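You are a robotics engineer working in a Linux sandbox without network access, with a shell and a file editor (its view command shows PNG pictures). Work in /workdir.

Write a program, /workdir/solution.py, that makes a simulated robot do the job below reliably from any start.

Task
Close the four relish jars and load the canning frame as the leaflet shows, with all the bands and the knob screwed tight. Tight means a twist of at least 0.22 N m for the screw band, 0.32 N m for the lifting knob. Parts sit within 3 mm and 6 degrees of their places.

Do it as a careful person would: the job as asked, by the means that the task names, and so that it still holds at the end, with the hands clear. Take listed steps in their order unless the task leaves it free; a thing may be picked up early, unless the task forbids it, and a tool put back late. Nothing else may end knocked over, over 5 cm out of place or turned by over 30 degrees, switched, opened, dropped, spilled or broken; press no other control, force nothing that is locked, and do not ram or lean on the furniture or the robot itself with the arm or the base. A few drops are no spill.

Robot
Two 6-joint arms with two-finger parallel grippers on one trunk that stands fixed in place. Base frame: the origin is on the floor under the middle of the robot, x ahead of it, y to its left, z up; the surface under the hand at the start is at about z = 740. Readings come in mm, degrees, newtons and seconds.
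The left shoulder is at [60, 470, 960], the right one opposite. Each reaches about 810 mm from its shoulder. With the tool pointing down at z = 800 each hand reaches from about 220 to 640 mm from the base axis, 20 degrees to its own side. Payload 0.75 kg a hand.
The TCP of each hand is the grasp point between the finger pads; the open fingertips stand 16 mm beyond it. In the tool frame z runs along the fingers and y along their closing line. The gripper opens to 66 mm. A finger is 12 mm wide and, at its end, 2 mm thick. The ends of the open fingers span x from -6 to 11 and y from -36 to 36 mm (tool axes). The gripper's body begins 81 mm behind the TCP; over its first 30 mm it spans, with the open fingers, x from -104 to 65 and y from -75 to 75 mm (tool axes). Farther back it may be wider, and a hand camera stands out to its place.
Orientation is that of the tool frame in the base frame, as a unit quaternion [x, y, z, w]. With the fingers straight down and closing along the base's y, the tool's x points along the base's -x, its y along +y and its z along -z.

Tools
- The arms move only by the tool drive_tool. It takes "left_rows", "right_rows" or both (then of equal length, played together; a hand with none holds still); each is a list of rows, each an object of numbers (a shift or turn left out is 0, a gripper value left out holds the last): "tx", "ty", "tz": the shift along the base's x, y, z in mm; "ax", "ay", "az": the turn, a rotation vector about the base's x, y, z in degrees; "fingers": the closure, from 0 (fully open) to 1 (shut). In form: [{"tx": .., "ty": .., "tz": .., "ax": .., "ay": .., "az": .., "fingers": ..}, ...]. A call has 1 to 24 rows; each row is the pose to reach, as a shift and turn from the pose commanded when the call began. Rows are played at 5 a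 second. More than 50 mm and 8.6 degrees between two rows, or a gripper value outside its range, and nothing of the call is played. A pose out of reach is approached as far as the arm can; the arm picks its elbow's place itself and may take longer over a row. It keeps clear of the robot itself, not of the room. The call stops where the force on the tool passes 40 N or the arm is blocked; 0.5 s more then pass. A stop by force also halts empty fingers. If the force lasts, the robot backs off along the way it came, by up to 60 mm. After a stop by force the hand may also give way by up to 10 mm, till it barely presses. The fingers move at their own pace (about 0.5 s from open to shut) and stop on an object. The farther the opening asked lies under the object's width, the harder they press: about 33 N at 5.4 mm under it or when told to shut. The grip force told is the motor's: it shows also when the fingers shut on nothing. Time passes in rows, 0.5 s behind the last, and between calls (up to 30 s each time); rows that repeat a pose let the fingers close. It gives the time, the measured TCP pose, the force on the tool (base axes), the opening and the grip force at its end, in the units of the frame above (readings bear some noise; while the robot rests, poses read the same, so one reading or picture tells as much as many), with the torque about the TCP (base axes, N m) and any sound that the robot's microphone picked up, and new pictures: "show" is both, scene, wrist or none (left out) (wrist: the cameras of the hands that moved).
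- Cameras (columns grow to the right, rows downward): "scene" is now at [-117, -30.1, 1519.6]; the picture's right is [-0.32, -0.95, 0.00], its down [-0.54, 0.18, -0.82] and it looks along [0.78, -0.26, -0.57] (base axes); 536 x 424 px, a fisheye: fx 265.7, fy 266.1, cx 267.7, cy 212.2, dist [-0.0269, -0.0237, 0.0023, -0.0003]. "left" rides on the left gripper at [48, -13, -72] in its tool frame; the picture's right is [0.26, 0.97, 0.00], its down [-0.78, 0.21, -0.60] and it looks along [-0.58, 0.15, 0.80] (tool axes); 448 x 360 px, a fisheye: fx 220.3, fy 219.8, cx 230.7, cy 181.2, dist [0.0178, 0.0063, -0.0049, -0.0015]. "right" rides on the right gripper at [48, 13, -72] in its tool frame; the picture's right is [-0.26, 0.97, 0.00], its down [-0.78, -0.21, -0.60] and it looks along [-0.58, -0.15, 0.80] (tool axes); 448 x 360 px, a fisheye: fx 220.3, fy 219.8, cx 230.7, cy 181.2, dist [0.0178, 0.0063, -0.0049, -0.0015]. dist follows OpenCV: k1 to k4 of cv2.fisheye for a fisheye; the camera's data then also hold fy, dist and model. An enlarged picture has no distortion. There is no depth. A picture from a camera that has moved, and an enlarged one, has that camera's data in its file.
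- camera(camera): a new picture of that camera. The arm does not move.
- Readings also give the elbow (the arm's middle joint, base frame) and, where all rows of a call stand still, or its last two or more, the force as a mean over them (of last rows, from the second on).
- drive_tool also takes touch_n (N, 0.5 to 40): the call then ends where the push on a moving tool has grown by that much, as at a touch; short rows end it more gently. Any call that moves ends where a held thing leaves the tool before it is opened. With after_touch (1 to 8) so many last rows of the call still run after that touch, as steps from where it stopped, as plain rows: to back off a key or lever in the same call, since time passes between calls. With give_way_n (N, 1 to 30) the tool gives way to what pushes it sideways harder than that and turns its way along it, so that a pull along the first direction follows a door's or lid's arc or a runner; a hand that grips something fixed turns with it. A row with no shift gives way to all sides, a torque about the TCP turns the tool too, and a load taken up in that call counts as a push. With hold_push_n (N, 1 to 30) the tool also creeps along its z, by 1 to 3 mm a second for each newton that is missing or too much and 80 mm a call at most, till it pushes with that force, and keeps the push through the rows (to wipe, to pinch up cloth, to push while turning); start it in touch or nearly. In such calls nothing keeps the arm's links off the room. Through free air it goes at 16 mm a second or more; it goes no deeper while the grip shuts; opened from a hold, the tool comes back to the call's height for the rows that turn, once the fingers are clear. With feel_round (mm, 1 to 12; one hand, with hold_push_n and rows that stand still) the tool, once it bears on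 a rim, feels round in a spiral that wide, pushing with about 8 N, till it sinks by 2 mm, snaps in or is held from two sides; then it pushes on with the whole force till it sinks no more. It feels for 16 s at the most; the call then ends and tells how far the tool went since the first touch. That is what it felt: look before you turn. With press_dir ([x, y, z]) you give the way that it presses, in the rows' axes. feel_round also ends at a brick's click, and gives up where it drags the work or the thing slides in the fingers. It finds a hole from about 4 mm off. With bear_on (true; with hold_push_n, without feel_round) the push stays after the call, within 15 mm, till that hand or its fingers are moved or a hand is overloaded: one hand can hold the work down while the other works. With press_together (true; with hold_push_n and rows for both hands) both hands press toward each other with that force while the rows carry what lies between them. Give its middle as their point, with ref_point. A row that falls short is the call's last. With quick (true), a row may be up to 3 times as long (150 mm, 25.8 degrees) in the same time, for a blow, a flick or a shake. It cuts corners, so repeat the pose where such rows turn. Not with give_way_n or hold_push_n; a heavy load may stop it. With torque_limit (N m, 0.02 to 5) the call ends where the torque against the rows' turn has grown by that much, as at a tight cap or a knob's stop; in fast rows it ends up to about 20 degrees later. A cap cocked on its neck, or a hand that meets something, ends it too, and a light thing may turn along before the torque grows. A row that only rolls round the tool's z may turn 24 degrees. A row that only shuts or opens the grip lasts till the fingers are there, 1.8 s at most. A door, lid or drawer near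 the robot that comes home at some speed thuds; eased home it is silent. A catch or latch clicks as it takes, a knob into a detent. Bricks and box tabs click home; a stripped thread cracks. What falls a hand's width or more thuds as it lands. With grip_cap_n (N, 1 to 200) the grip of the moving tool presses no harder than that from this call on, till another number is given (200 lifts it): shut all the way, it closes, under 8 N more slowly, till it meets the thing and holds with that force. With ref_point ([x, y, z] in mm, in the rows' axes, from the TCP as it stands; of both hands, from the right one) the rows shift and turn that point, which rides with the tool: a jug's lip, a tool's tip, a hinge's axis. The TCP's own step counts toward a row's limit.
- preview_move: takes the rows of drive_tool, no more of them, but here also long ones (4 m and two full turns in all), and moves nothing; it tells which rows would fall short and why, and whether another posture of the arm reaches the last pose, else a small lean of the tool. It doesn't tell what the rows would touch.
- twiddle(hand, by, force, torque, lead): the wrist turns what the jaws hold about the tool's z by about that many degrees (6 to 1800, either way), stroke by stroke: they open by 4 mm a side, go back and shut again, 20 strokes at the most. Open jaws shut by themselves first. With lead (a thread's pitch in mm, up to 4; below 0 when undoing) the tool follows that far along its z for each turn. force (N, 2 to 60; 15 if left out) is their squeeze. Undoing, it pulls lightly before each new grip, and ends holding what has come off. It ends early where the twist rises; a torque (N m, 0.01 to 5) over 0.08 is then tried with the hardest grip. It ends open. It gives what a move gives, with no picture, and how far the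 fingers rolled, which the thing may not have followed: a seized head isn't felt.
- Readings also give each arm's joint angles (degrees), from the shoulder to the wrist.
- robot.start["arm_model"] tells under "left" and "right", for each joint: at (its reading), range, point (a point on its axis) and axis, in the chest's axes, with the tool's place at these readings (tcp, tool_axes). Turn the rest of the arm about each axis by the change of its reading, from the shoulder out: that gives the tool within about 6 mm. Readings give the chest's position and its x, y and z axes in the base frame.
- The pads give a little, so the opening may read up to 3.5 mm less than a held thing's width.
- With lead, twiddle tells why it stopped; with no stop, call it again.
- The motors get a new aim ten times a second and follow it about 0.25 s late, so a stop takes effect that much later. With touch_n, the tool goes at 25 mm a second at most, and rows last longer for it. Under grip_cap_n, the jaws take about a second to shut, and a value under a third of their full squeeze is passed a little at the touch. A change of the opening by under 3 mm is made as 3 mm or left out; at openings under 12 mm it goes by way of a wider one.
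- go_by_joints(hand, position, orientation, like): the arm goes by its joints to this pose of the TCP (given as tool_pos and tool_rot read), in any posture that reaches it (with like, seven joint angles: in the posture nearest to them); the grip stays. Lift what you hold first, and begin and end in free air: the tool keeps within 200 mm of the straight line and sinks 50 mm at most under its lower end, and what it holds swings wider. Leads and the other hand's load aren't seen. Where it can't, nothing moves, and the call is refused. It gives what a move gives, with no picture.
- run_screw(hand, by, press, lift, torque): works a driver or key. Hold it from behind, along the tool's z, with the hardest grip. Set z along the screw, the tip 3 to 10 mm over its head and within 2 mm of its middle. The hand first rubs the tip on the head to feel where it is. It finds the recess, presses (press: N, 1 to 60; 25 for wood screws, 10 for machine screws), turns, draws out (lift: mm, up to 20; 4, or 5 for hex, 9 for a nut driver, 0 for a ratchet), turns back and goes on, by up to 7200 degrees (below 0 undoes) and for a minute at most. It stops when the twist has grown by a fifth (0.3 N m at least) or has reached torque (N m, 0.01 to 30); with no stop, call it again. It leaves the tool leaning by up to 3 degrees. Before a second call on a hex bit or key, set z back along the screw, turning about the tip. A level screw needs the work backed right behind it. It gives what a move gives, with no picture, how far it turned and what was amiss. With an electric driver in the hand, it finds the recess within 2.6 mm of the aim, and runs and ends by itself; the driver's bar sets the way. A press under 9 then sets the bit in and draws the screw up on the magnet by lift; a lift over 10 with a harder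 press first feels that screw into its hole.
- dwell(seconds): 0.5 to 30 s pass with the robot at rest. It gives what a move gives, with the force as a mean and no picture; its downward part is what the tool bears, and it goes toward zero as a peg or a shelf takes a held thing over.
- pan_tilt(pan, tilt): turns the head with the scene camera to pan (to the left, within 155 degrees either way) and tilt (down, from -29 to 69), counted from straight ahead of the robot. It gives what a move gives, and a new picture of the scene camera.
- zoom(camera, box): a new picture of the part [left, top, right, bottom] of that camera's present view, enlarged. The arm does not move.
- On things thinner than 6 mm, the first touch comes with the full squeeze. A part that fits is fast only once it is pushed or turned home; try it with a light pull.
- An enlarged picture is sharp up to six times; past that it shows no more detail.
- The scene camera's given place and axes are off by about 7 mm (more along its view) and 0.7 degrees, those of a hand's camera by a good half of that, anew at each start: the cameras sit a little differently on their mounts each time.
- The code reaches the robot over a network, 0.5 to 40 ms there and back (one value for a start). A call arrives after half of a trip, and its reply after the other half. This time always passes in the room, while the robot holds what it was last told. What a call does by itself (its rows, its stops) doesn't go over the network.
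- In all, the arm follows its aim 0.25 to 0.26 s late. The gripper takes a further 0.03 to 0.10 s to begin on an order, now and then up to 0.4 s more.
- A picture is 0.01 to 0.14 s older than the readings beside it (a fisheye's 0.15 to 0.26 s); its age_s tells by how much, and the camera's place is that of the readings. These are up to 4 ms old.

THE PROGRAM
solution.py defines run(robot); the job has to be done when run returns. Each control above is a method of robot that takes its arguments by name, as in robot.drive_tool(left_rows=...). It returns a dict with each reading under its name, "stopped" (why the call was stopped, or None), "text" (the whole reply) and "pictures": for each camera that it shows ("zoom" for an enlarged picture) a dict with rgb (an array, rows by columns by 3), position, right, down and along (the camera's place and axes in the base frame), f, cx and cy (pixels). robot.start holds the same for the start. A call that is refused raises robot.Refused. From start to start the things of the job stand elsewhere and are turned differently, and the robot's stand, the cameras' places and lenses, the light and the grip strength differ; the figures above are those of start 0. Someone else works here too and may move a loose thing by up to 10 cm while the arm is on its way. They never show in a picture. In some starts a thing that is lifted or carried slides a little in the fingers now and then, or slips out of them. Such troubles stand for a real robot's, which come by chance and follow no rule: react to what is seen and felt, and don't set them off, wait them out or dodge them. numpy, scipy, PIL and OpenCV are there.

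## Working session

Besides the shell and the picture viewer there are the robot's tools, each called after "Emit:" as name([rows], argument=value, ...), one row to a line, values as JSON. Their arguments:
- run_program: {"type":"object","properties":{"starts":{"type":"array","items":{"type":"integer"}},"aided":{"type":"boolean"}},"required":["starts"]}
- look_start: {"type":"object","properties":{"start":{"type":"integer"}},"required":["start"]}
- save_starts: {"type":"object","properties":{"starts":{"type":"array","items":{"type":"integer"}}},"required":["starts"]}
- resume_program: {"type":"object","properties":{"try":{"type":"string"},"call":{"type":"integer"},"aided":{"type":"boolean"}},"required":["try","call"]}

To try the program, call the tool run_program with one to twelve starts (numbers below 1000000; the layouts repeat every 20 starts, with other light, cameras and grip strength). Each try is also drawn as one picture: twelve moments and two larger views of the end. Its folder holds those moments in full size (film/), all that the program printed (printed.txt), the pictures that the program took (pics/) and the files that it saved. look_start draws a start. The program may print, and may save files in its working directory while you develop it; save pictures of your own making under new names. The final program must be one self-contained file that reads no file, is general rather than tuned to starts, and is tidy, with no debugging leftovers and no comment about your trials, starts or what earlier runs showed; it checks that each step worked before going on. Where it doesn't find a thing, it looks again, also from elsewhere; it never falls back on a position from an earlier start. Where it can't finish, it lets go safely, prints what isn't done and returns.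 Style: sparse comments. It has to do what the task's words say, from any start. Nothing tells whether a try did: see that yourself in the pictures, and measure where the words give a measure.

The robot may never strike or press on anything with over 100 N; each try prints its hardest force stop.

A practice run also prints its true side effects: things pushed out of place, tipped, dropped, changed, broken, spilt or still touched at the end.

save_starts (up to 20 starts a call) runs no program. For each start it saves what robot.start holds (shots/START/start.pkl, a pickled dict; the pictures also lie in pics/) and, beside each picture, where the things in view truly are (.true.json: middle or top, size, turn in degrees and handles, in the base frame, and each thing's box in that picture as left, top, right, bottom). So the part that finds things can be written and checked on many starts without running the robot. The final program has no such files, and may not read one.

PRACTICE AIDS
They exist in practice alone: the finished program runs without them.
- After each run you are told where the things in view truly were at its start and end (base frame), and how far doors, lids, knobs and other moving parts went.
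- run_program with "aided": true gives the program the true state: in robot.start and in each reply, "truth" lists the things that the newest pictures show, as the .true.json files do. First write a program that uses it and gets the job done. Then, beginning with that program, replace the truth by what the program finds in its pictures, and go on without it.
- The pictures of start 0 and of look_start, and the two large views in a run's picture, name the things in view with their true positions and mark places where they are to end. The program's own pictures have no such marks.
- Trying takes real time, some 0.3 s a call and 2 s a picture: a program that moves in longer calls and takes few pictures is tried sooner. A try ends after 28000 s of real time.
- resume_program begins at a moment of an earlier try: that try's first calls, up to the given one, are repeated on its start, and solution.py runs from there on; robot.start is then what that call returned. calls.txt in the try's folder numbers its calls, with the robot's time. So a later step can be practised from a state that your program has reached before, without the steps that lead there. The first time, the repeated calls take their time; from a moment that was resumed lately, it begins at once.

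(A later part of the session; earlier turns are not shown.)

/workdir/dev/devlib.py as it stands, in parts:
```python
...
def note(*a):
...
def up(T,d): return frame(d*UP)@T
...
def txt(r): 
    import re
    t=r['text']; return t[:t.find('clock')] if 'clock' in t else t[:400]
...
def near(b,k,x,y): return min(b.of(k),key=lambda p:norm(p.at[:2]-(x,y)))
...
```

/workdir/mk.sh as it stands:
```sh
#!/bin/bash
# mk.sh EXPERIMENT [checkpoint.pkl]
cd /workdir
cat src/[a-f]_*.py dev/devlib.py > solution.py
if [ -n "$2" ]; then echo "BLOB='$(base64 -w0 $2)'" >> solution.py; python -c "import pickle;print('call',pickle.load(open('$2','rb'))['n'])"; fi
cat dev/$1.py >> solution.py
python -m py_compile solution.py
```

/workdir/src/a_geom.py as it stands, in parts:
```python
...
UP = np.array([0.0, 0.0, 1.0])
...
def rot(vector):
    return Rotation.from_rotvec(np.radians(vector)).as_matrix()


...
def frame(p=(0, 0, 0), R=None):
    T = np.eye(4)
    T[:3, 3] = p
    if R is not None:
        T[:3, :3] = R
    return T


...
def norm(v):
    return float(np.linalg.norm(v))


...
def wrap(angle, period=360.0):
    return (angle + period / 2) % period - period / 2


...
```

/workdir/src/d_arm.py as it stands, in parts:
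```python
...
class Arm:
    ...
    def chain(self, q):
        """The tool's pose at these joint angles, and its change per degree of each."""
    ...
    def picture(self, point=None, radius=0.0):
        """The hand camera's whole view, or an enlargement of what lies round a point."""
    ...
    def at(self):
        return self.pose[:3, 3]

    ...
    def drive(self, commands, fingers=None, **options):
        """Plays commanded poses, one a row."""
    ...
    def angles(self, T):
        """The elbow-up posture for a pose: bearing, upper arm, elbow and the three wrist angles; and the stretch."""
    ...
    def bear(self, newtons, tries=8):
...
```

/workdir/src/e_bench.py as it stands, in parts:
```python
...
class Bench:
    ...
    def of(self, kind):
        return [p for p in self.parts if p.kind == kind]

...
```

```bash
cd /workdir; cat src/d_arm.py src/e_bench.py
```

```text
# ---------------------------------------------------------------- the arms

class Trouble(Exception):
    """A step did not come out as it should."""


class Arm:
    """One arm: its true kinematics, and moves that allow for sag and friction in the joints."""
    JOINTS = [0, 1, 3, 4, 5, 6]
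    FRICTION = np.array([.14, 1.15, .35, .15, .2, .2])
    STIFFNESS = np.array([40, 55, 55, 6, 12, 6])
    FINGERTIPS = frame((0, 0, 16))
    FINGER = np.array([(-2.8, -.7, 16.8), (9.3, -.7, 16.8), (9.3, 1.2, 16.8), (-2.8, 1.2, 16.8),
                       (-28, 2, -55), (29, 2, -45), (26, 24, -45), (-28, 26, -55)])

    def __init__(self, robot, side):
        self.robot, self.side = robot, side
        self.sign = 1 if side == "left" else -1
        model, chest = robot.start["arm_model"][side], np.array(robot.start["chest position"])
        self.q_model = np.array(model["at"])[self.JOINTS]
        self.points = np.array(model["point"])[self.JOINTS] + chest
        self.axes = unit(np.array(model["axis"])[self.JOINTS])
        self.tool = frame(model["tcp"] + chest, Rotation.from_matrix(np.array(model["tool_axes"]).T).as_matrix())
        self.shoulder = chest + (60, 470 * self.sign, 0)
        self.errors = np.zeros(15)
        self.read(robot.start)
        self.command, self.sense = self.reading, np.zeros(6)
        self.lens = View(robot.start["pictures"][side])
        self.mount = inv(self.reading) @ self.lens.pose
        self.grey, self.held, self.grip, self.opening = None, None, None, 66.0
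        self.expected, self.spread = np.zeros(15), np.r_[[2.5] * 6, 3, 3, 2, 4, 4, 4, .45, .45, .45]

    def chain(self, q):
        """The tool's pose at these joint angles, and its change per degree of each."""
        T, axes, points = np.eye(4), [], []
        for turn, axis, point in zip(rot(self.axes * (q - self.q_model)[:, None]), self.axes, self.points):
            axes.append(T[:3, :3] @ axis), points.append(apply(T, point))
            T = T @ frame(point - turn @ point, turn)
        T = T @ self.tool
        return T, np.c_[np.radians(np.cross(axes, T[:3, 3] - points)), axes].T

    def solve(self, T, q):
        for _ in range(40):
            now, slope = self.chain(q)
            miss = offset(T, now)
            if np.abs(miss).max() < 2e-3:
                return q
            step = np.linalg.solve(slope.T @ slope + 1e-4 * np.eye(6), slope.T @ miss)
            q = q + step * min(1, 12 / np.abs(step).max())
        raise Trouble("a pose is out of reach")

    def read(self, reply):
        value = lambda name: reply[f"{self.side}_{name}"]
        self.reading = frame(value("tool_pos"), Rotation.from_quat(value("tool_rot")).as_matrix())
        self.q = self.solve(self.reading, np.array(value("joint angles"))[self.JOINTS])
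        self.gap = value("finger_gap")
        self.force, self.moment = np.array(value("wrist_force")), np.array(value("moment"))
        self.pose = self.true_pose(self.q, self.errors)

    def true_pose(self, q, errors):
        return frame(errors[6:9]) @ self.chain(q + errors[:6])[0]

    def camera(self, q, mount, errors):
        slip = nudged(self.FINGERTIPS, errors[9:]) @ inv(self.FINGERTIPS)
        return self.true_pose(q, errors) @ slip @ mount

    def picture(self, point=None, radius=0.0):
        """The hand camera's whole view, or an enlargement of what lies round a point."""
        if point is None:
            picture = self.robot.camera(camera=self.side)["pictures"][self.side]
        else:
            self.lens.pose = self.camera(self.q, self.mount, self.errors)
            picture = self.robot.zoom(camera=self.side, box=self.lens.box(point, radius))["pictures"]["zoom"]
        view = View(picture, self.grey)
        view.owner, view.q, view.mount = self, self.q, inv(self.reading) @ view.pose
        view.pose = self.camera(view.q, view.mount, self.errors)
        return view

    def hide_fingers(self, view, gap):
        hand = self.true_pose(view.q, self.errors)
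        for side in (1, -1):
            view.hide(apply(hand, (self.FINGER + (0, gap / 2, 0)) * (1, side, 1)))
        return view

    def find_fingers(self, views):
        """Learns how the camera sits on the hand from where the open fingers show."""
        for view in views:
            view.rgb = view.rgb.mean(2, keepdims=True).repeat(3, 2) / np.float32(np.percentile(view.rgb, 75))
            view.pose = inv(self.FINGERTIPS) @ view.mount
        fingers = Part("fingers", np.eye(4), finger_shape(66))
        for half, step, width in ((15, 1.5, 5), (3, .75, 2.5)):
            shifts = np.vstack([square_grid(half, step) + z * UP for z in np.arange(-half, half + .1, step)])
            scores = sum(Outline(view, fingers).scores(shifts, width) for view in views)
            fingers.pose = frame(fingers.at + shifts[scores.argmax()])
        outlines, _ = fit(views, {fingers: (np.eye(4), (5, 5, 5, .05, .05, .05))}, spans=(5, 4, 3, 3, 2, 2))
        note("fingers", -fingers.at, [round(o.support(), 2) for o in outlines])
        if outlines and max(o.support() for o in outlines) > .45:
            self.errors[9:12] = self.expected[9:12] = -fingers.at
            self.spread[9:12] = .4, .4, .5

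    def joints_for(self, T, near):
        return self.solve(frame(-self.errors[6:9]) @ T, near + self.errors[:6]) - self.errors[:6]

    @property
    def at(self):
        return self.pose[:3, 3]

    @property
    def q_command(self):
        return self.solve(self.command, self.q)

    def sag(self, T):
        return np.array([0, .0028 * norm((T[:3, 3] - self.shoulder)[:2]), .4, 0, 0, 0])

    def call(self, name, **arguments):
        reply = getattr(self.robot, name)(**arguments)
        self.read(reply)
        return reply

    def jump(self, T):
        """Goes by the joints through free air; this also tells the commanded pose exactly."""
        self.call("go_by_joints", hand=self.side, position=T[:3, 3].tolist(),
                  orientation=Rotation.from_matrix(T[:3, :3]).as_quat().tolist())
        self.command, self.sense = T, np.zeros(6)

    def drive(self, commands, fingers=None, **options):
        """Plays commanded poses, one a row."""
        poses = []
        for T in commands:
            last = poses[-1] if poses else self.command
            rolls_only = norm((inv(last) @ T - np.eye(4))[:3, 2:]) < 1e-4
            poses += line(last, T, 48, 23.5 if rolls_only else 8.4)
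        for first in range(0, len(poses), 24):
            rows = [dict(zip(("tx", "ty", "tz", "ax", "ay", "az"), offset(T, self.command).tolist()))
                    for T in poses[first:first + 24]]
            if fingers is not None:
                rows[0]["fingers"] = float(fingers)
            reply = self.call("drive_tool", **{f"{self.side}_rows": rows}, **options)
            if reply["stopped"] or "out of reach" in reply["text"]:
                self.command, self.sense = self.reading, np.zeros(6)
                raise Trouble(reply["stopped"] or "a pose is out of reach")
            self.command = poses[first:first + 24][-1]
        return reply

    def follow(self, path, rest=1, **options):
        """Leads the true tool along these poses, each joint being pulled just past its friction."""
        q, commands = self.q, []
        for T in path:
            q, before = self.joints_for(T, q), q
            self.sense = np.where(np.abs(q - before) > .02, np.sign(q - before), self.sense)
            commands.append(self.chain(q - self.sag(T) + self.FRICTION * self.sense)[0])
        return self.drive(commands + commands[-1:] * rest, **options)

    def angles(self, T):
        """The elbow-up posture for a pose: bearing, upper arm, elbow and the three wrist angles; and the stretch."""
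        wrist = apply(T, (0, 0, -200)) - self.shoulder
        stretch, rise = norm(wrist), np.arctan2(norm(wrist[:2]), wrist[2])
        upper, fore = (np.arccos(np.clip((stretch ** 2 + a * a - b * b) / (2 * stretch * a), -1, 1))
                       for a, b in ((305.8, 300), (300, 305.8)))
        M = pointing(bearing(wrist), 180 - np.degrees(rise + fore)).T @ T[:3, :3]
        swing = np.arctan2(M[1, 2], M[0, 2])
        spin = np.arctan2(M[2, 1], -M[2, 0])
        bent = np.degrees([rise - upper, upper + fore, swing, np.arccos(np.clip(M[2, 2], -1, 1)), spin])
        return np.r_[bearing(wrist), bent], stretch

    def reaches(self, T):
        (_, _, _, swing, pitch, spin), stretch = self.angles(T)
        return 230 < stretch < 584 and abs(swing) < 75 and 14 < pitch < 115 and abs(spin) < 166

    def path(self, start, end, pace):
        """A straight line on which the wrist rolls the way its joint allows."""
        rolls = [self.angles(T)[0][5] for T in (start, end)]
        a, b = (T @ frame(R=rot((0, 0, -roll))) for T, roll in zip((start, end), rolls))
        way = offset(b, a)
        n = int(max(1, np.ceil(norm(way[:3]) / pace), np.ceil(np.hypot(norm(way[3:]), rolls[1] - rolls[0]) / 7.5)))
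        return [nudged(a, way * t) @ frame(R=rot((0, 0, rolls[0] + t * (rolls[1] - rolls[0]))))
                for t in np.arange(1, n + 1) / n]

    def move(self, T, pace=25.0, **options):
        return self.follow(self.path(self.pose, T, pace), **options)

    def nudge(self, step, rows=1, **options):
        """Turns the joints by this much; those that are not to turn are eased so that they do not creep."""
        sense = np.sign(step) * (np.abs(step) > .02)
        q = self.q_command + .8 * self.FRICTION * (sense - self.sense)
        self.sense = sense
        return self.drive([self.chain(q + step * k / rows)[0] for k in range(1, rows + 1)], **options)

    def steps_for(self, down, aside):
        """The joint turns for a small move: the whole arm for its height, waist and wrist for its place."""
        slope = self.chain(self.q)[1]
        step = np.linalg.solve(slope.T @ slope + 1e-3 * np.eye(6), slope.T @ [0, 0, -down, 0, 0, 0])
        step[[0, 4]] += np.linalg.solve(slope[:2, [0, 4]], aside[:2])
        return step

    def settle(self, point, within=.4, height=2.0, tries=8):
        """Corrects the place of a tool that is nearly there."""
        for _ in range(tries):
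            miss = point - self.at
            if norm(miss[:2]) < within and abs(miss[2]) < height:
                break
            self.nudge(self.steps_for(-.7 * miss[2] * (abs(miss[2]) > height), .8 * miss))
        return norm((point - self.at)[:2])

    def lower(self, point, pace=3.0, press=4.0):
        """Goes down to a point in short corrected steps; tells whether it got there or bears on something."""
        behind = 0.0
        while self.at[2] > point[2] + .4:
            before, miss = self.at[2], point - self.at
            down = min(max(pace, -miss[2] / 2.5), -miss[2])
            self.nudge(self.steps_for(down, .7 * miss), rows=1 + int(down / 5))
            sunk = before - self.at[2]
            behind = max(0.0, behind + down - 1.5 * sunk)
            if behind > press:
                return False
        return True

    def bear(self, newtons, tries=8):
        """Presses straight down with this force, by loading each joint with its share of it."""
        for _ in range(tries):
            lack = self.force - newtons * UP
            if abs(lack[2]) < 2 and norm(lack[:2]) < 5:
                break
            lack *= .8 * min(1, 12 / norm(lack))
            step = self.chain(self.q)[1][:3].T @ (lack * (.4, .4, 1)) / self.STIFFNESS
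            self.drive([self.chain(self.q_command + step)[0]])

    def set_fingers(self, opening, rows=3, **options):
        self.nudge(np.zeros(6), rows, fingers=np.clip(1 - opening / 66, 0, 1), **options)


# ---------------------------------------------------------------- the cameras' picture of the table

FLAT = (.05, .05, .05)


class Head:
    """The scene camera."""

    def __init__(self, robot):
        self.robot, self.grey, self.lens = robot, None, None
        self.errors, self.expected, self.spread = np.zeros(6), np.zeros(6), np.array([7, 7, 7, .7, .7, .7])

    def face_table(self):
        self.lens = View(self.robot.pan_tilt(pan=0, tilt=50)["pictures"]["scene"])

    def camera(self, q, mount, errors):
        return nudged(mount, errors)

    def picture(self, point, radius):
        self.reply = self.robot.zoom(camera="scene", box=self.lens.box(point, radius))
        view = View(self.reply["pictures"]["zoom"], self.grey)
        view.owner, view.q, view.mount = self, None, view.pose
        view.pose = self.camera(None, view.mount, self.errors)
        return view


def table_grey(view):
    spots = square_grid(400, 10) * (.3, 1, 0) + (540, 0, TABLE)
    uv = view.pixels(spots)[None]
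    colours = view.sample(uv)[0][view.shows(uv)[0]]
    tint = np.ptp(colours, axis=1) / colours.max(1)
    return np.median(colours[tint <= np.median(tint)], 0)


def tune(views, covariance):
    """Sets the errors of the cameras' owners so that they explain where the views were taken from."""
    owners = list({v.owner: None for v in views})
    cuts = np.cumsum([len(o.errors) for o in owners])[:-1]
    wobble = np.concatenate([(.5, .5, .5, .15, .15, .15) if v.q is not None else (.1, .1, .1, .03, .03, .03)
                             for v in views])
    whiten = np.linalg.inv(np.linalg.cholesky(covariance + np.diag(wobble ** 2)))
    expected, spread = (np.concatenate(x) for x in zip(*[(o.expected, o.spread) for o in owners]))

    def misses(x):
        errors = dict(zip(owners, np.split(x, cuts)))
        off = np.concatenate([offset(v.pose, v.owner.camera(v.q, v.mount, errors[v.owner])) for v in views])
        return np.r_[whiten @ off, (x - expected) / spread]

    best = least_squares(misses, np.concatenate([o.errors for o in owners]), loss="soft_l1", f_scale=2,
                         diff_step=None, max_nfev=12)
    for owner, errors in zip(owners, np.split(best.x, cuts)):
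        owner.errors = errors


def align(view, parts, pivot, turns, half):
    """Lays a view whose pose is only roughly known on the parts; gives the share of edges that agree."""
    start = view.pose
    near = [p for p in parts if view.faces(p) and norm(p.at - view.eye) < 430]
    outlines = [o for o in (Outline(view, p, parts) for p in near) if len(o) > 8]
    if len(outlines) < 2:
        return 0.0
    shifts, best = square_grid(half, 2.5), (-1, start)
    for turn in turns:
        view.pose = nudged(frame(pivot), np.array([0, 0, 0, 0, 0, turn])) @ frame(-pivot) @ start
        scores = sum(o.scores(shifts, 2.5) * len(o) ** .5 for o in outlines)
        if scores.max() > best[0]:
            best = scores.max(), frame(-shifts[scores.argmax()]) @ view.pose
    view.pose = best[1]
    copies = [Part(p.kind, p.pose) for p in near]
    loose = {p: (p.pose, (1.2, 1.2, .3 + 1.5 * (p.kind == "ring"), .1, .1, 1)) for p in copies}
    outlines, _ = fit([view], {**loose, view: (start, (12, 12, 8, 5, 5, 5))}, spans=(9, 8, 6, 4, 3, 3, 2, 2))
    return float(np.mean([o.support() for o in outlines])) if outlines else 0.0


class Bench:
    CALIBRATION = [(480, 28, 0), (420, 42, -70), (570, 16, -30), (560, 38, 40), (400, 14, 90), (500, 30, 150)]

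    def __init__(self, robot):
        self.robot = robot
        self.left, self.right = self.arms = Arm(robot, "left"), Arm(robot, "right")
        self.head, self.parts = Head(robot), []

    def of(self, kind):
        return [p for p in self.parts if p.kind == kind]

    def park(self, arm):
        arm.jump(frame((200, 700 * arm.sign, 1050), pointing(58 * arm.sign)))

    def look_round(self, arm):
        pictures, fingers, matched = [], [], []
        ready = frame((420, 380 * arm.sign, 1020), pointing(-14 * arm.sign))
        arm.jump(ready)
        for k, (reach, turn, roll) in enumerate(self.CALIBRATION):
            facing = -turn * arm.sign
            place = arm.shoulder * (1, 1, 0) + reach * heading(facing) + (950 if reach < 540 else 925) * UP
            arm.move(frame(place, pointing(facing, max(0, reach - 540) / 3, roll * arm.sign)), 40, fingers=0)
            pictures.append(arm.picture())
            if k % 2:
                fingers.append(arm.picture(apply(arm.pose, (3, 0, 12)), 46))
        arm.move(ready, 40)
        self.park(arm)
        arm.find_fingers(fingers)
        for view in pictures:
            view.pose = arm.camera(view.q, view.mount, arm.errors)
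            arm.hide_fingers(view, 66)
        arm.grey = np.median([table_grey(view) for view in pictures], 0)
        for view in pictures:
            view.rgb /= np.float32(arm.grey)
            view.pose = arm.camera(view.q, view.mount, arm.errors)
            search = ((-1.5, 0, 1.5), 15) if matched else (np.arange(-8, 9, 2), 40)
            share = align(view, self.parts, arm.true_pose(view.q, arm.errors)[:3, 3], *search)
            note("align", arm.side, round(share, 2), offset(view.pose, arm.camera(view.q, view.mount, arm.errors)))
            if share > .6:
                matched.append(view)
                tune(matched, np.diag(np.tile(np.square((2, 2, 1.5, .5, .5, .5)), len(matched))))
        if len(matched) < 3:
            raise Trouble(f"the {arm.side} hand's camera could not be matched with the table")
        return matched

    def calibrate(self, tiles):
        """Learns from the parts on the table where the hands and cameras truly are."""
        views = list(tiles)
        for arm in self.arms:
            views += self.look_round(arm)
        loose = {v: (v.pose, (40, 40, 40, 10, 10, 10)) for v in views}
        loose.update({p: (p.pose, (30, 30, 3, 8, 8, .1) if p.kind == "ring" else (30, 30, *FLAT, 20))
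                      for p in self.parts})
        _, covariance = fit(views, loose, spans=(4, 3, 3, 2))
        n = 6 * len(views)
        tune(views, covariance[:n, :n])
        for view in views:
            loose[view] = view.owner.camera(view.q, view.mount, view.owner.errors), (.5, .5, .5, .15, .15, .15)
        fit(views, loose, spans=(3, 2))
        for view in views:
            note("res", offset(view.pose, loose[view][0]))
```

```bash
cd /workdir; cat dev/devlib.py; for f in e15 e16 e17 e18 e19 e20; do echo "#### $f"; cat dev/$f.py; done; cat dbg.py last.sh dev/load.py
```

```text
import pickle, os, time, base64
np.set_printoptions(precision=2,suppress=True,linewidth=200)
KIND={'canning frame base':'base','jar spacer plate':'plate','corn relish jar':'jar','sealing ring':'ring','jar lid':'lid','hold-down cross':'cross','screw band':'band','lifting knob':'knob'}
class Spy:
    def __init__(s,r): s.r=r; s.n=0; s.start=r.start; s.Refused=r.Refused; s.last=r.start; s.truth=r.start.get('truth')
    def __getattr__(s,name):
        f=getattr(s.r,name)
        def g(**k):
            rep=f(**k); s.n+=1; s.last=rep
            if rep.get('truth'): s.truth=rep['truth']
            return rep
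        return g
SPY=[None]
QUIET=set()
def note(*a):
    if a[0] not in QUIET if isinstance(a[0],str) else True: print(f'[{SPY[0].n}]',*[round(x,2) if isinstance(x,float) else x for x in a])
def truth_parts(T):
    out=[]
    for t in T:
        if t['name'] not in KIND: continue
        k=KIND[t['name']]; c=t['centre']; z=c[2]-t['size'][2]/2
        if abs(z-740)<1: z=740
        p=Part(k,standing(c[0],c[1],z,t['yaw']+(45 if k=='cross' else 0))); p.tilt=t['tilt']; out.append(p)
    return out
def tr(kind): return [(t['centre'],t['yaw'],t['tilt']) for t in SPY[0].truth or [] if KIND.get(t['name'])==kind]
def draw(view,outlines,name):
    im=np.clip(view.rgb*110,0,255).astype(np.uint8)[...,::-1].copy()
    im[view.clear==0]=im[view.clear==0]//4*3+np.uint8([30,0,30])
    for o in outlines:
        if not len(o) or o.view is not view: continue
        P,uv,n,g=o.project(); _,_,off,cl=o.measure(4)
        for p,f,c in zip(uv,off,cl):
            cv2.circle(im,(int(p[0]*16),int(p[1]*16)),14,(0,255,0) if abs(f)<1.5 and c>.3 else (255,0,255),-1,cv2.LINE_AA,4)
    cv2.putText(im,f'{SPY[0].n} {name}',(4,14),0,.5,(0,255,255),1)
    os.makedirs('dbg',exist_ok=True); cv2.imwrite(f'dbg/{SPY[0].n:04d}_{name}.jpg',im,[cv2.IMWRITE_JPEG_QUALITY,92])
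def state(a): return f'at {a.at} F {a.force} M {a.moment} gap {a.gap} sag {offset(a.reading,a.command)[:3]}'
def checkpoint(b,tag):
    robot=b.robot
    for o in (b,b.left,b.right,b.head): o.robot=None
    for p in b.parts: p.shape=None
    def plain(o): return {k:v for k,v in o.__dict__.items() if k not in('lens','held','reply')}
    d=dict(arms=[plain(a) for a in b.arms],held=[b.parts.index(a.held) if a.held else None for a in b.arms],head=plain(b.head),
           parts=[dict(p.__dict__) for p in b.parts],n=robot.n,lens=[{**o.lens.__dict__,'rgb':None,'clear':None} for o in (b.left,b.right,b.head)],extra=getattr(b,'extra',{}))
    pickle.dump(d,open(f'ck_{tag}.pkl','wb'))
    for o in (b,b.left,b.right,b.head): o.robot=robot
    for p in b.parts: p.shape=SHAPES[p.kind]
    note('checkpoint',tag)
def restore(robot,blob,cls):
    d=pickle.loads(base64.b64decode(blob)); b=cls.__new__(cls); b.robot=robot; robot.n=d['n']; b.extra=d['extra']
    def new(c,x): o=c.__new__(c); o.__dict__.update(x); return o
    b.left,b.right=b.arms=tuple(new(Arm,x) for x in d['arms']); b.head=new(Head,d['head']); b.parts=[new(Part,x) for x in d['parts']]
    for p in b.parts: p.shape=SHAPES[p.kind]
    for o,l in zip((b.left,b.right,b.head),d['lens']): o.robot=robot; o.lens=new(View,l)
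    for a,h in zip(b.arms,d['held']): a.held=None if h is None else b.parts[h]
    return b
def aided_setup(robot):
    b=Bench(robot)
    for a in b.arms: b.park(a)
    b.head.face_table(); b.head.grey=table_grey(b.head.lens); tiles=[]
    for y in (420,140,-140,-420):
        tiles.append(b.head.picture(np.array([520,y,750.]),230))
        for p in truth_parts(robot.truth):
            if all(norm(p.at-q.at)>2 for q in b.parts): b.parts.append(p)
    for v in tiles:
        sh=square_grid(25,2.); O=[Outline(v,p,b.parts) for p in b.parts if v.faces(p)]
        v.pose=frame(-sh[sum(o.scores(sh,2.) for o in O if len(o)>8).argmax()])@v.pose
        fit([v],{v:(v.mount,(7,7,7,.7,.7,.7)),**{p:(p.pose,(.4,.4,.2,.1,.1,.5)) for p in b.parts}})
    t0=[p.at.copy() for p in b.parts]
    b.calibrate(tiles)
    for a in b.arms: note(a.side,a.errors)
    for p,t in zip(b.parts,t0): note(p.kind,t,p.at-t)
    return b
def reachpose(a,p,roll=0,lean=None,lim=575):
    p=np.array(p,float); f=bearing(p-a.shoulder)
    if lean is None:
        lean=next(l for l in range(70) if norm(p-200*pointing(f,l)[:,2]-a.shoulder)<lim)
    return frame(p,pointing(f,lean,roll))
def back(T,d): return T@frame((0,0,-d))
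def up(T,d): return frame(d*UP)@T
def grip(a,mm,n=4,**k): 
    r=a.drive([a.command]*n,fingers=np.clip(1-mm/66,0,1),**k); return r
def txt(r): 
    import re
    t=r['text']; return t[:t.find('clock')] if 'clock' in t else t[:400]
def spot(b,a,p,rad=None,half=10,spread=(6,6,1.2,.3,.3,3),name='spot',held=False):
    v=a.hide_fingers(a.picture(apply(p.pose,(0,0,p.shape.height*.6)),rad or p.shape.radius*1.5+10),a.gap)
    old=p.pose
    if half: sh,sc=seek(v,p,b.parts,half); p.pose=frame(sh)@p.pose
    O,C=fit([v],{p:(old,spread)},b.parts,spans=(10,8,6,4,3,3,2,2)); draw(v,O,name)
    note(name,p.kind,'moved',offset(p.pose,old),'sup',O and round(O[0].support(),2),'sd',np.sqrt(np.diag(C)))
    return v
def snap(a,name='snap'):
    v=a.picture(); draw(v,[],name)
def scene(b,p,r,name='scene'):
    v=b.head.picture(np.array(p,float),r); draw(v,[],name)

def held_fit(b,a,p,targets,rad=60,name='held',hs=(2,2,2,3,3,3),ts=(3,3,1.2,.3,.3,2),centre=None):
    p.pose=a.pose@a.grip
    v=a.hide_fingers(a.picture(apply(a.pose,(0,0,25)) if centre is None else centre,rad) if rad else a.picture(),a.gap)
    loose={p:(p.pose,hs),**{t:(t.pose,ts) for t in targets}}
    O,C=fit([v],loose,b.parts,spans=(12,10,8,6,4,3,2,2)); draw(v,O,name); sd=np.sqrt(np.diag(C)).reshape(-1,6)
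    a.grip=inv(a.pose)@p.pose
    for (t,(old,_)),s in zip(loose.items(),sd): note(name,t.kind,'moved',offset(t.pose,old),'sup',[round(o.support(),2) for o in O if o.part is t],'sd',s)
def pick(b,a,p,tip,opening,facing,lean,x=1.5,close=0,hover=60,**k):
    def G(): 
        R=pointing(facing,lean); return frame(apply(p.pose,(0,0,tip+5))-R@(x,0,11),R)
    a.move(up(G(),hover),30,fingers=1-opening/66); spot(b,a,p)
    a.move(up(G(),22),10); spot(b,a,p,half=0,spread=(2,2,1.2,.3,.3,2)); a.settle(up(G(),22),1.2,5)
    a.move(G(),5); a.settle(G(),1.2,1); note('at grasp',offset(a.pose,G()),state(a))
    a.grip=inv(a.pose)@p.pose; a.held=p
    a.set_fingers(close,**k); note('closed',state(a)); a.grip[1,3]=0
    return G()
def rise(a,z,pace=15):
    T=a.pose.copy(); T[2,3]=z; a.move(T,pace)
def hole(base,k): return apply(base.pose,rot((0,0,90*k))@(PITCH,PITCH,6))
def frame_fit(b,a):
    base=b.of('base')[0]; p=b.of('plate')[0]; old=p.pose
    v=a.hide_fingers(a.picture(),a.gap); sh,sc=seek(v,p,b.parts,12)
    for q in b.parts:
        if norm((q.at-base.at)[:2])<70 and q is not a.held: q.pose=frame(sh)@q.pose
    loose={q:(q.pose,(4,4,1.2,.3,.3,4)) for q in (p,base)}
    O,C=fit([v],loose,b.parts,spans=(10,8,6,4,3,3,2,2)); draw(v,O,'frame')
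    note('frame',offset(p.pose,old),offset(base.pose,p.pose),[round(o.support(),2) for o in O])
    base.pose=standing(*p.at[:2],p.at[2]-6,yaw_of(p.pose))
def drag(b,a,to,lean):
    base=b.of('base')[0]; f=bearing((base.at+to)/2-a.shoulder); R=pointing(f,lean)
    G=lambda: frame(base.at+75*UP-R@(1.5,0,11),R)
    a.move(up(G(),70),20,fingers=.4); frame_fit(b,a); a.move(G(),10); a.settle(G(),1.5,4); T=G(); a.set_fingers(0)
    E=frame(np.r_[(to-base.at)[:2],0]); a.move(E@T,4); note('drag',offset(a.pose,E@T),state(a)); a.settle(E@T,4,6,3); note('drag',offset(a.pose,E@T),state(a))
    D=frame(np.r_[(a.at-T[:3,3])[:2],0])
    for q in b.parts:
        if norm((q.at-base.at)[:2])<70 and q is not base: q.pose=D@q.pose
    base.pose=D@base.pose
    a.drive([a.chain(a.q-a.sag(a.pose))[0]]*2); a.sense*=0
    a.set_fingers(40); a.move(up(a.pose,70),15); frame_fit(b,a)
def insert(b,a,goal,z_ok,over=5,Rs=(1.5,3,4.5)):
    def rel(): return offset(a.pose,goal(0))
    a.move(goal(z_ok-over),3); note('ins',rel(),a.force)
    for R in Rs:
        for k in range(4):
            if rel()[2]<z_ok: return True
            a.follow([frame(R*heading(t))@goal(z_ok-over) for t in np.arange(0,90,30)+90*k],rest=0); note(R,rel(),a.force)
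    return rel()[2]<z_ok
def near(b,k,x,y): return min(b.of(k),key=lambda p:norm(p.at[:2]-(x,y)))
def look_on(b,a,j,p,z,name='on',half=8):
    v=a.hide_fingers(a.picture(j.at+72*UP,42),a.gap)
    p.pose=frame(j.at+z*UP); oj=j.pose
    if half:
        sh,_=seek(v,j,b.parts,half); j.pose=frame(sh)@j.pose; p.pose=frame(j.at+(z+1)*UP); sh,_=seek(v,p,b.parts,6); p.pose=frame(sh)@p.pose
    O,C=fit([v],{j:(oj,(5,5,.7,.3,.3,.1)),p:(p.pose,(3,3,3,8,8,.1))},b.parts,spans=(10,8,6,4,3,3,2,2)); draw(v,O,name)
    note(name,p.kind,p.at-j.at-z*UP,p.pose[:2,2]*57.3,'jar',j.at-oj[:3,3],[round(o.support(),2) for o in O],np.sqrt(np.diag(C))[6:11])
GR={'lid':(10,13,58),'band':(12,10,65),'knob':(16,12,50),'cross':(11,10,40)}
def grab(b,a,p,f,lean,**k):
    h,d,op=GR[p.kind]; R=pointing(f,lean)
    G=lambda: frame(p.at+h*UP-R@(3,0,d),R)
    rise(a,max(a.at[2],930),25); T=G(); T[2,3]=930; a.move(T,35,fingers=1-op/66); a.move(up(G(),65),25); spot(b,a,p,half=14)
    a.move(up(G(),24),10); spot(b,a,p,half=0,spread=(2,2,1.2,.3,.3,2)); p.pose[2,3]=740; a.settle(up(G(),24)[:3,3],.8,5); a.lower(G()[:3,3]); note('at grasp',offset(a.pose,G()))
    a.grip=inv(a.pose)@p.pose; a.held=p; a.set_fingers(0,4,**k); a.grip[1,3]=0; note('gap',a.gap,b.robot.last[a.side+'_finger_force'])
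    a.move(up(a.pose,30),10); held_fit(b,a,p,[],45,centre=apply(a.pose,a.grip[:3,3])); note(a.grip[:3,3],lean_of(p.pose)); a.fl=(f,lean)
def put(b,a,xy,f):
    p=a.held; G=lambda z: standing(*xy,740+z,yaw_of(a.pose@a.grip)+f-bearing(-(a.pose[:3,0])))@inv(a.grip)
    G0=G(0); rise(a,900,25); a.move(up(G0,135),30); a.move(up(G0,14),20); ok=a.lower(up(G0,-.5)[:3,3],3,2.5); note('put',ok,offset(a.pose,G0),a.force)
    p.pose=a.pose@a.grip; p.pose=standing(*p.at[:2]); a.set_fingers(GR[p.kind][2]); a.held=None; a.move(up(a.pose,60),15); spot(b,a,p,half=0); rise(a,930,25)

def run(robot):
    robot=SPY[0]=Spy(robot); b=restore(robot,BLOB,Bench)
    try: go(robot,b,b.left)
    finally: checkpoint(b,'end')
#### e15
def run(robot):
    robot=SPY[0]=Spy(robot); b=restore(robot,BLOB,Bench); a=b.left
    base=b.of('base')[0]; j=near(b,'jar',504,135); r=near(b,'ring',504,135); r1=near(b,'ring',514,218); r1.pose=standing(428,92,747)
    f=bearing(base.at-j.at)
    G=lambda z,f: frame(j.at+z*UP-pointing(f)@(2.5,0,16),pointing(f))
    a.move(G(110,f),20,fingers=0); look_on(b,a,j,r,71.4); frame_fit(b,a)
    for df in (0,):
        a.move(G(90,f+df),10,fingers=1-60/66); a.settle(G(90,f+df)[:3,3],.7,5); a.lower(G(68.5,f+df)[:3,3]); note(offset(a.pose,G(68.5,f+df)))
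        a.set_fingers(45,4); note(a.gap,robot.last['left_finger_force'],offset(a.pose,G(68.5,f+df))); a.set_fingers(62); a.move(G(100,f+df),10); look_on(b,a,j,r,71.4); scene(b,j.at+70*UP,70); note(tr('ring')[2])
    j=near(b,'jar',514,218); r=r1
    rise(a,930); R=pointing(0)
    G=lambda: frame(r.at+(0,-21.6,.5)-R@(2.5,0,16),R)
    a.move(up(G(),110),30,fingers=1-30/66); a.move(up(G(),55),20); spot(b,a,r)
    a.move(up(G(),18),10); spot(b,a,r,half=0,spread=(2,2,1.2,.3,.3,2)); a.settle(up(G(),18)[:3,3],.6,5)
    a.lower(G()[:3,3]); note('at grasp',offset(a.pose,G()))
    a.grip=inv(a.pose)@r.pose; a.held=r
    a.set_fingers(0,4); note(a.gap,robot.last['left_finger_force']); a.grip[1,3]=21.6
    a.move(up(a.pose,30),8); held_fit(b,a,r,[],45,centre=apply(a.pose,a.grip[:3,3])); note(a.grip[:3,3],lean_of(r.pose))
    rise(a,900); f=bearing(base.at-j.at)
    def goal(z,s):
        T=frame(R=pointing(f)@rot((10,0,0))); far=pointing(f)[:,1]; return frame(j.at+(75.3+z)*UP+s*far-(T@a.grip)[:3,3])@T
    a.move(goal(65,2),25); v=a.hide_fingers(a.picture(j.at+75*UP,50),a.gap); j.pose=frame(seek(v,j,b.parts,12)[0])@j.pose
    a.move(goal(14,2),10); held_fit(b,a,r,[j],45,centre=j.at+75*UP); note(r.pose[:3,2],pointing(f)[:,1])
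    a.settle(goal(14,2)[:3,3],.4,5); ok=a.lower(goal(0,2)[:3,3],2,2.5); note(ok,offset(a.pose,goal(0,2)),a.force)
    draw(a.picture(j.at+75*UP,40),[],'down'); a.nudge(a.steps_for(0,goal(0,-1.5)[:3,3]-a.at),2); note(offset(a.pose,goal(0,0)),a.force); draw(a.picture(j.at+75*UP,40),[],'hook')
    a.set_fingers(14); a.held=None
    a.move(up(a.pose,25),8); a.move(frame(j.at+105*UP-pointing(f)@(2.5,0,16),pointing(f)),10,fingers=0); look_on(b,a,j,r,71.4); scene(b,j.at+70*UP,70); note(tr('ring'))
    checkpoint(b,'rings')
#### e16
def go(robot,b,a):
    QUIET.update(['spot','held','at grasp','on'])
    base=b.of('base')[0]; j=near(b,'jar',514,218); r=near(b,'ring',514,218); f=bearing(base.at-j.at)
    G=lambda z,f: frame(j.at+z*UP-pointing(f)@(3,0,16),pointing(f))
    draw(a.picture(j.at+73*UP,27),[],'close'); scene(b,j.at+70*UP,35)
    for df in (0,):
        a.move(G(90,f+df),10,fingers=1-42/66); a.settle(G(90,f+df)[:3,3],.5,5); ok=a.lower(G(72,f+df)[:3,3],2,2); note(ok,offset(a.pose,G(75.4,f+df)),a.force)
        a.move(G(100,f+df),10); a.set_fingers(66); look_on(b,a,j,r,71.4,half=0); scene(b,j.at+70*UP,35); note(tr('ring')[1])
    rise(a,950); a.move(frame((400,400,950),pointing(-10)),35)
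    c=b.right; c.jump(frame((420,-380,1020),pointing(14)))
    lid=near(b,'lid',487,-256); band=near(b,'band',400,-172)
    grab(b,c,lid,27,27); put(b,c,(505,5),47); grab(b,c,band,41,20); put(b,c,(495,-50),44)
    c.move(frame((420,-380,1020),pointing(14)),35)
    grab(b,a,lid,-46,25); put(b,a,(420,330),-20); grab(b,a,band,-50,42); put(b,a,(500,400),50)
    checkpoint(b,'ferried')
    grab(b,a,lid,-20,0); rise(a,910); QUIET.clear()
    def goal(z,dx=0):
        T=frame(R=pointing(f)); return frame(j.at+z*UP+dx*heading(f)-(T@a.grip)[:3,3])@T
    a.move(goal(150),30); a.move(goal(110),15); held_fit(b,a,lid,[j],50,centre=j.at+80*UP); a.move(goal(88),10); held_fit(b,a,lid,[j],45,centre=j.at+80*UP); note(lean_of(lid.pose))
    checkpoint(b,'lid')
    for dx in (2.5,-2.5,1.5,-1.5,0):
        a.move(goal(92,dx),10); a.move(goal(80,dx),6); a.settle(goal(80,dx)[:3,3],.35,3); ok=a.lower(goal(68,dx)[:3,3],2,2.5); note(dx,ok,offset(a.pose,goal(68))[:3]@rot((0,0,f)),a.force)
    draw(a.picture(j.at+75*UP,45),[],'down'); a.set_fingers(58); a.held=None; a.move(up(a.pose,30),10); look_on(b,a,j,lid,68,half=0); scene(b,j.at+70*UP,35); note([t for t in tr('lid') if t[0][1]>0])
#### e17
def go(robot,b,a):
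    QUIET.update(['spot','at grasp'])
    base=b.of('base')[0]; j=near(b,'jar',514,218); r=near(b,'ring',514,218); f=bearing(base.at-j.at); lid=near(b,'lid',514,218); band=b.of('band')[0]
    j.pose=standing(*lid.at[:2],746); r.pose=up(j.pose,72); lid.pose=up(j.pose,70)
    grab(b,a,band,-10,0); rise(a,920)
    def goal(z,dx=0):
        T=frame(R=pointing(f)); return frame(j.at+z*UP+dx*heading(f)-(T@a.grip)[:3,3])@T
    def see(z):
        a.move(goal(z),12); held_fit(b,a,band,[j,lid],50,centre=j.at+85*UP); j.pose=frame(lid.at-70*UP); r.pose=up(j.pose,72)
    a.move(goal(160),30); see(125); see(95); note(lean_of(band.pose))
    checkpoint(b,'band')
    for dx in (2.5,-2.5,0):
        a.move(goal(100,dx),10); a.move(goal(87,dx),6); a.settle(goal(87,dx)[:3,3],.35,3); ok=a.lower(goal(60,dx)[:3,3],2,2.5); note(dx,ok,offset(a.pose,goal(0))[:3]@rot((0,0,f)),a.force)
        draw(a.picture(j.at+75*UP,45),[],'down')
    checkpoint(b,'on')
    mine=lambda k:[t for t in tr(k) if norm(t[0][:2]-j.at[:2])<15]
    scene(b,j.at+70*UP,35); note(mine('jar'),mine('band'))
    for k,t in enumerate((-20,20,20,20,20)):
        a.drive([a.command@frame(R=rot((0,0,t)))]); note(t,offset(a.pose,goal(0))[[0,1,2,5]],a.force,a.moment); draw(a.picture(j.at+75*UP,45),[],'turn'); note(mine('jar'),mine('band'))
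#### e18
def go(robot,b,a):
    j=near(b,'jar',514,218); band=a.held; base=b.of('base')[0]
    mine=lambda k:[t[1] for t in tr(k) if norm(t[0][:2]-j.at[:2])<25]
    band.pose=standing(*(a.pose@a.grip)[:3,3]); a.set_fingers(64); a.held=None
    f=bearing(j.at-a.shoulder)
    G=lambda z,roll: frame(band.at+(z+21)*UP,pointing(f,0,roll))
    for k in range(2):
        a.move(G(22,-160),5); spot(b,a,band,half=0,spread=(2,2,2,1,1,1)); a.settle(G(22,0)[:3,3],.5,4); a.lower(G(0,0)[:3,3]); note(offset(a.pose,G(0,-160)))
        a.set_fingers(0,4); note(state(a)); z0=a.at[2]
        if k: 
            for n in range(8):
                if a.force[2]>24: break
                a.nudge(a.steps_for(3,np.zeros(3))); note('press',a.at-G(0,0)[:3,3],a.force,a.moment)
        else: a.nudge(a.steps_for(3,np.zeros(3)))
        for t in ([80]*4,[15]*14)[k]:
            a.drive([a.command@frame(R=rot((0,0,t)))]); draw(a.picture(j.at+75*UP,45),[],'turn'); note(a.at-G(0,0)[:3,3],round(a.angles(a.pose)[0][5],1),round(a.angles(a.command)[0][5],1),a.force,a.moment,mine('jar'),mine('band'))
            if abs(a.moment[2])>.5: break
        if k==0: a.set_fingers(64); band.pose[2,3]+=a.at[2]-z0; checkpoint(b,'run')
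    note(tr('base'))
#### e19
def go(robot,b,a):
    QUIET.update(['spot'])
    j=near(b,'jar',514,218); band=b.of('band')[0]; base=b.of('base')[0]
    mine=lambda k:[t[1] for t in tr(k) if norm(t[0][:2]-j.at[:2])<25]
    def rel(): return wrap(mine('band')[0]-mine('jar')[0]) if mine('band') and mine('jar') else None
    f=bearing(j.at-a.shoulder)
    G=lambda z,roll: frame(band.at+(z+16)*UP,pointing(f,0,roll))
    def turn(t,n=1):
        a.drive([a.command@frame(R=rot((0,0,t*(k+1)/n))) for k in range(n)]); draw(a.picture(j.at+75*UP,45),[],'turn'); note(a.at-G(19,0)[:3,3],round(a.angles(a.pose)[0][5]),a.force,a.moment[2],mine('jar'),rel())
    a.move(G(30,-160),5); spot(b,a,band,half=0,spread=(2,2,2,1,1,1)); a.settle(G(30,0)[:3,3],.5,4); a.lower(G(9,0)[:3,3])
    a.set_fingers(0,4); a.bear(9)
    for k in range(3): turn(80)
    a.bear(0); a.set_fingers(64); a.move(G(34,-30),5); a.set_fingers(43); spot(b,a,band,half=0,spread=(2,2,2,1,1,1)); a.settle(G(30,0)[:3,3],.5,4); a.lower(G(12,0)[:3,3],2,2); checkpoint(b,'top')
    for N in (20,33):
        a.bear(N)
        for k in range(5): turn(10,2)
    a.bear(2); a.move(G(50,70),5); note(tr('base'))
#### e20
def go(robot,b,a):
    j=near(b,'jar',514,218); band=b.of('band')[0]; base=b.of('base')[0]
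    mine=lambda k:[t[1] for t in tr(k) if norm(t[0][:2]-j.at[:2])<25]
    def rel(): return wrap(mine('band')[0]-mine('jar')[0]) if mine('band') and mine('jar') else None
    def turn(t,tag,n=4,**k):
        F=[];M=[]
        for i in range(n):
            a.drive([a.command@frame(R=rot((0,0,t)))],**k); F.append(a.force); M.append(a.moment[2])
        a.picture(j.at+75*UP,45); note(tag,a.at-band.at,round(a.angles(a.pose)[0][5]),np.mean(F,0),np.array(F)[:,2],np.array(M),mine('jar'),rel())
    def push(F,n=5):
        for _ in range(n):
            lack=a.force-F; lack*=.5*min(1,16/norm(lack)); a.drive([a.chain(a.q_command+a.chain(a.q)[1][:3].T@(lack*(.5,.5,1))/a.STIFFNESS)[0]]*2)
    a.bear(20); turn(16,'seat')
    push(np.array([0,0,34])); turn(5,'34'); push(np.array([0,0,36]),3); turn(5,'36')
    push(np.array([8,0,35])); turn(5,'x+'); push(np.array([0,8,35])); turn(5,'y+')
    push(np.array([0,0,20])); turn(5,'hold',hold_push_n=30); turn(5,'hold',hold_push_n=30); note(robot.last['text'][-500:])
    note(tr('base'))
import sys,glob,cv2,numpy as np
run=sys.argv[1] if sys.argv[1]!='-' else sorted(glob.glob('/workdir/runs/*'))[-1]
if not run.startswith('/'): run=glob.glob(f'/workdir/runs/{run}*')[0]
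fs=sorted(glob.glob(run+'/dbg/*.jpg')); sel=sys.argv[2] if len(sys.argv)>2 else 'True'
fs=[f for f in fs if eval(sel,dict(n=int(f.split('/')[-1][:4]),t=f.split('/')[-1][5:-4]))]
c=int(sys.argv[3]) if len(sys.argv)>3 else 4; S=int(sys.argv[4]) if len(sys.argv)>4 else 400
fs=fs[:24]; M=np.zeros((S*((len(fs)+c-1)//c),S*min(c,len(fs)),3),np.uint8)
for k,f in enumerate(fs):
    i=cv2.imread(f); s=S/max(i.shape[:2]); i=cv2.resize(i,None,fx=s,fy=s,interpolation=cv2.INTER_AREA if s<1 else cv2.INTER_CUBIC)[:S,:S]
    M[k//c*S:k//c*S+i.shape[0],k%c*S:k%c*S+i.shape[1]]=i
cv2.imwrite('/workdir/tmp/a.png',M)
#!/bin/bash
d=$(ls -d /workdir/runs/* | tail -1); echo $d; cat $d/printed.txt | cut -c1-${1:-220}
import glob
for f in ('src/a_geom.py','src/b_shapes.py','src/c_vision.py','src/d_arm.py','dev/util.py'): exec(open(f).read())
def tool(S,h): return frame(S[h+'_tool_pos'],Rotation.from_quat(S[h+'_tool_rot']).as_matrix())
```

```bash
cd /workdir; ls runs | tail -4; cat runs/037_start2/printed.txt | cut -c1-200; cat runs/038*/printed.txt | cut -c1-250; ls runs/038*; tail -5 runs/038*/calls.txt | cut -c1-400
```

```text
035_start2
036_start2
037_start2
038_start2
[623] bear [516.34 214.06 839.37] [-2.7  1.2  3.5]
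[624] bear [516.04 214.36 839.27] [1.2 0.3 9.6]
[626] [ -1.25   0.92 -11.51] -81 [ 2.4 -1.3  9.3] 0.07 [-68.0] 15.0
[628] [ -1.63  -0.08 -12.59] -1 [ 1.8 -1.8  9.5] 0.04 [-69.0] -64.0
[630] [ -2.63  -0.4  -13.6 ] 79 [0.  0.5 8.8] 0.06 [-69.0] -144.0
[631] bear [513.36 213.42 836.49] [-4.3  3.   0.1]
[632] bear [513.24 214.31 836.57] [-0.2 -0.6  2.4]
[633] bear [513.14 214.71 836.66] [-1.   1.1  0.4]
[648] checkpoint top
[649] bear [512.65 216.48 848.5 ] [ 2.3  0.8 20.7]
[651] [ 0.19  0.2  -3.18] -21 [-0.5  0.9 18.6] 0.07 [-69.0] -154.0
[653] [ 0.39  0.4  -3.28] -11 [ 2.1  1.1 17.6] 0.05 [-69.0] -164.0
[655] [ 0.59  0.51 -3.38] -1 [ 0.3  1.4 16.4] 0.05 [-69.0] -174.0
[657] [ 0.6   0.81 -3.48] 9 [ 3.9  0.1 17.4] 0.1 [-69.0] 177.0
[659] [ 0.9   0.82 -3.59] 19 [ 4.1 -1.9 19.7] 0.09 [-70.0] 168.0
[660] bear [513.88 217.5  847.9 ] [ 3.8 -2.5 34.2]
[662] [ 1.6   0.43 -3.69] 29 [ 2.4 -0.4 29.5] 0.04 [-70.0] 157.0
[664] [ 1.62  0.42 -3.77] 39 [ 0.1  1.  27.6] 0.2 [-72.0] 150.0
[666] [ 1.52  0.22 -3.77] 49 [ 0.2  1.9 29.2] 0.23 [-82.0] 150.0
[668] [ 1.42  0.02 -3.86] 58 [ 2.9 -0.3 26.4] 0.28 [-91.0] 149.0
[670] [ 1.53 -0.48 -3.86] 69 [ 3.9 -1.4 26.1] 0.19 [-101.0] 149.0
[671] bear [514.97 215.81 847.82] [-6.5  4.2 17. ]
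[672] bear [515.27 215.71 847.81] [-2.   1.3  8.6]
[673] bear [515.27 215.71 847.91] [ 2.4 -1.9  4.6]
[674] bear [515.26 215.51 848.01] [ 2.2 -0.7 -0.3]
[675] bear [516.18 215.43 848.  ] [ 4.1 -3.   5.8]
[676] bear [516.38 215.13 848.11] [ 0.7  0.  -0.5]
[677] bear [518.18 214.26 849.42] [-3.3  2.1  0.3]
[678] [([552.0, 169.0, 799.0], -95.0, 0)]
[678] checkpoint end
[654] seat [ 1.1   0.42 31.32] 33 [ 2.85 -0.22 17.62] [20.3 20.2 14.9 15.1] [0.08 0.02 0.05 0.1 ] [-70.0] 154.0
[664] 34 [ 1.42 -0.47 31.13] 53 [-3.02  1.55 27.5 ] [28.9 26.4 26.5 28.2] [0.25 0.21 0.19 0.19] [-86.0] 150.0
[669] checkpoint end
Traceback (most recent call last):
  File "solution.py", line 1035, in run
    try: go(robot,b,b.left)
         ~~^^^^^^^^^^^^^^^^
  File "solution.py", line 1051, in go
    push(np.array([0,0,34])); turn(5,'34'); push(np.array([0,0,36]),3); turn(5,'36')
                                                                        ~~~~^^^^^^^^
  File "solution.py", line 1045, in turn
    a.drive([a.command@frame(R=rot((0,0,t)))],**k); F.append(a.force); M.append(a.moment[2])
    ~~~~~~~^^^^^^^^^^^^^^^^^^^^^^^^^^^^^^^^^^^^^^^
  File "solution.py", line 641, in drive
    raise Trouble(reply["stopped"] or "a pose is out of reach")
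<run_path>.Trouble: stopped in row 1 (left hand): the force on the tool passed its limit at 40 N (the readings are from after the stop); the commanded pose is now the measured one
calls.txt
ck_end.pkl
film
film.png
pics
printed.txt
solution.py
665 698.5 s drive_tool
666 699.4 s drive_tool
667 700.3 s drive_tool
668 701.0 s drive_tool
669 701.9 s drive_tool
```

```bash
cd /workdir; cat > dev/e21.py <<'EOF'
def go(robot,b,a):
    j=near(b,'jar',514,218); band=b.of('band')[0]; base=b.of('base')[0]
    mine=lambda k:[t[1] for t in tr(k) if norm(t[0][:2]-j.at[:2])<25]
    def rel(): return wrap(mine('band')[0]-mine('jar')[0]) if mine('band') and mine('jar') else None
    def turn(t,tag,n=4,**k):
        F=[];M=[]
        for i in range(n):
            a.drive([a.command@frame(R=rot((0,0,t)))],**k); F.append(a.force); M.append(a.moment[2])
        a.picture(j.at+75*UP,45); note(tag,a.at-band.at,round(a.angles(a.pose)[0][5]),np.mean(F,0),np.array(M),mine('jar'),rel(),[t[:2] for t in tr('base')])
    def push(F,n=3):
        for _ in range(n):
            lack=a.force-F; lack*=.6*min(1,16/norm(lack)); a.drive([a.chain(a.q_command+a.chain(a.q)[1][:3].T@(lack*(.7,.7,1))/a.STIFFNESS)[0]]*2)
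    a.bear(20); turn(16,'seat')
    push(np.array([0,0,28])); turn(4,'28')
    push(np.array([8,0,28])); turn(4,'x+'); push(np.array([12,0,28])); turn(4,'x++'); push(np.array([0,10,28])); turn(4,'y+')
    push(np.array([0,0,24])); turn(4,'hold',hold_push_n=30); turn(4,'hold',hold_push_n=30); note(txt(robot.last))
    a.drive([up(a.command,40)]*2); turn(-20,'free',3); turn(4,'free')
EOF
./mk.sh e21 runs/037_start2/ck_top.pkl
```

```text
call 648
```

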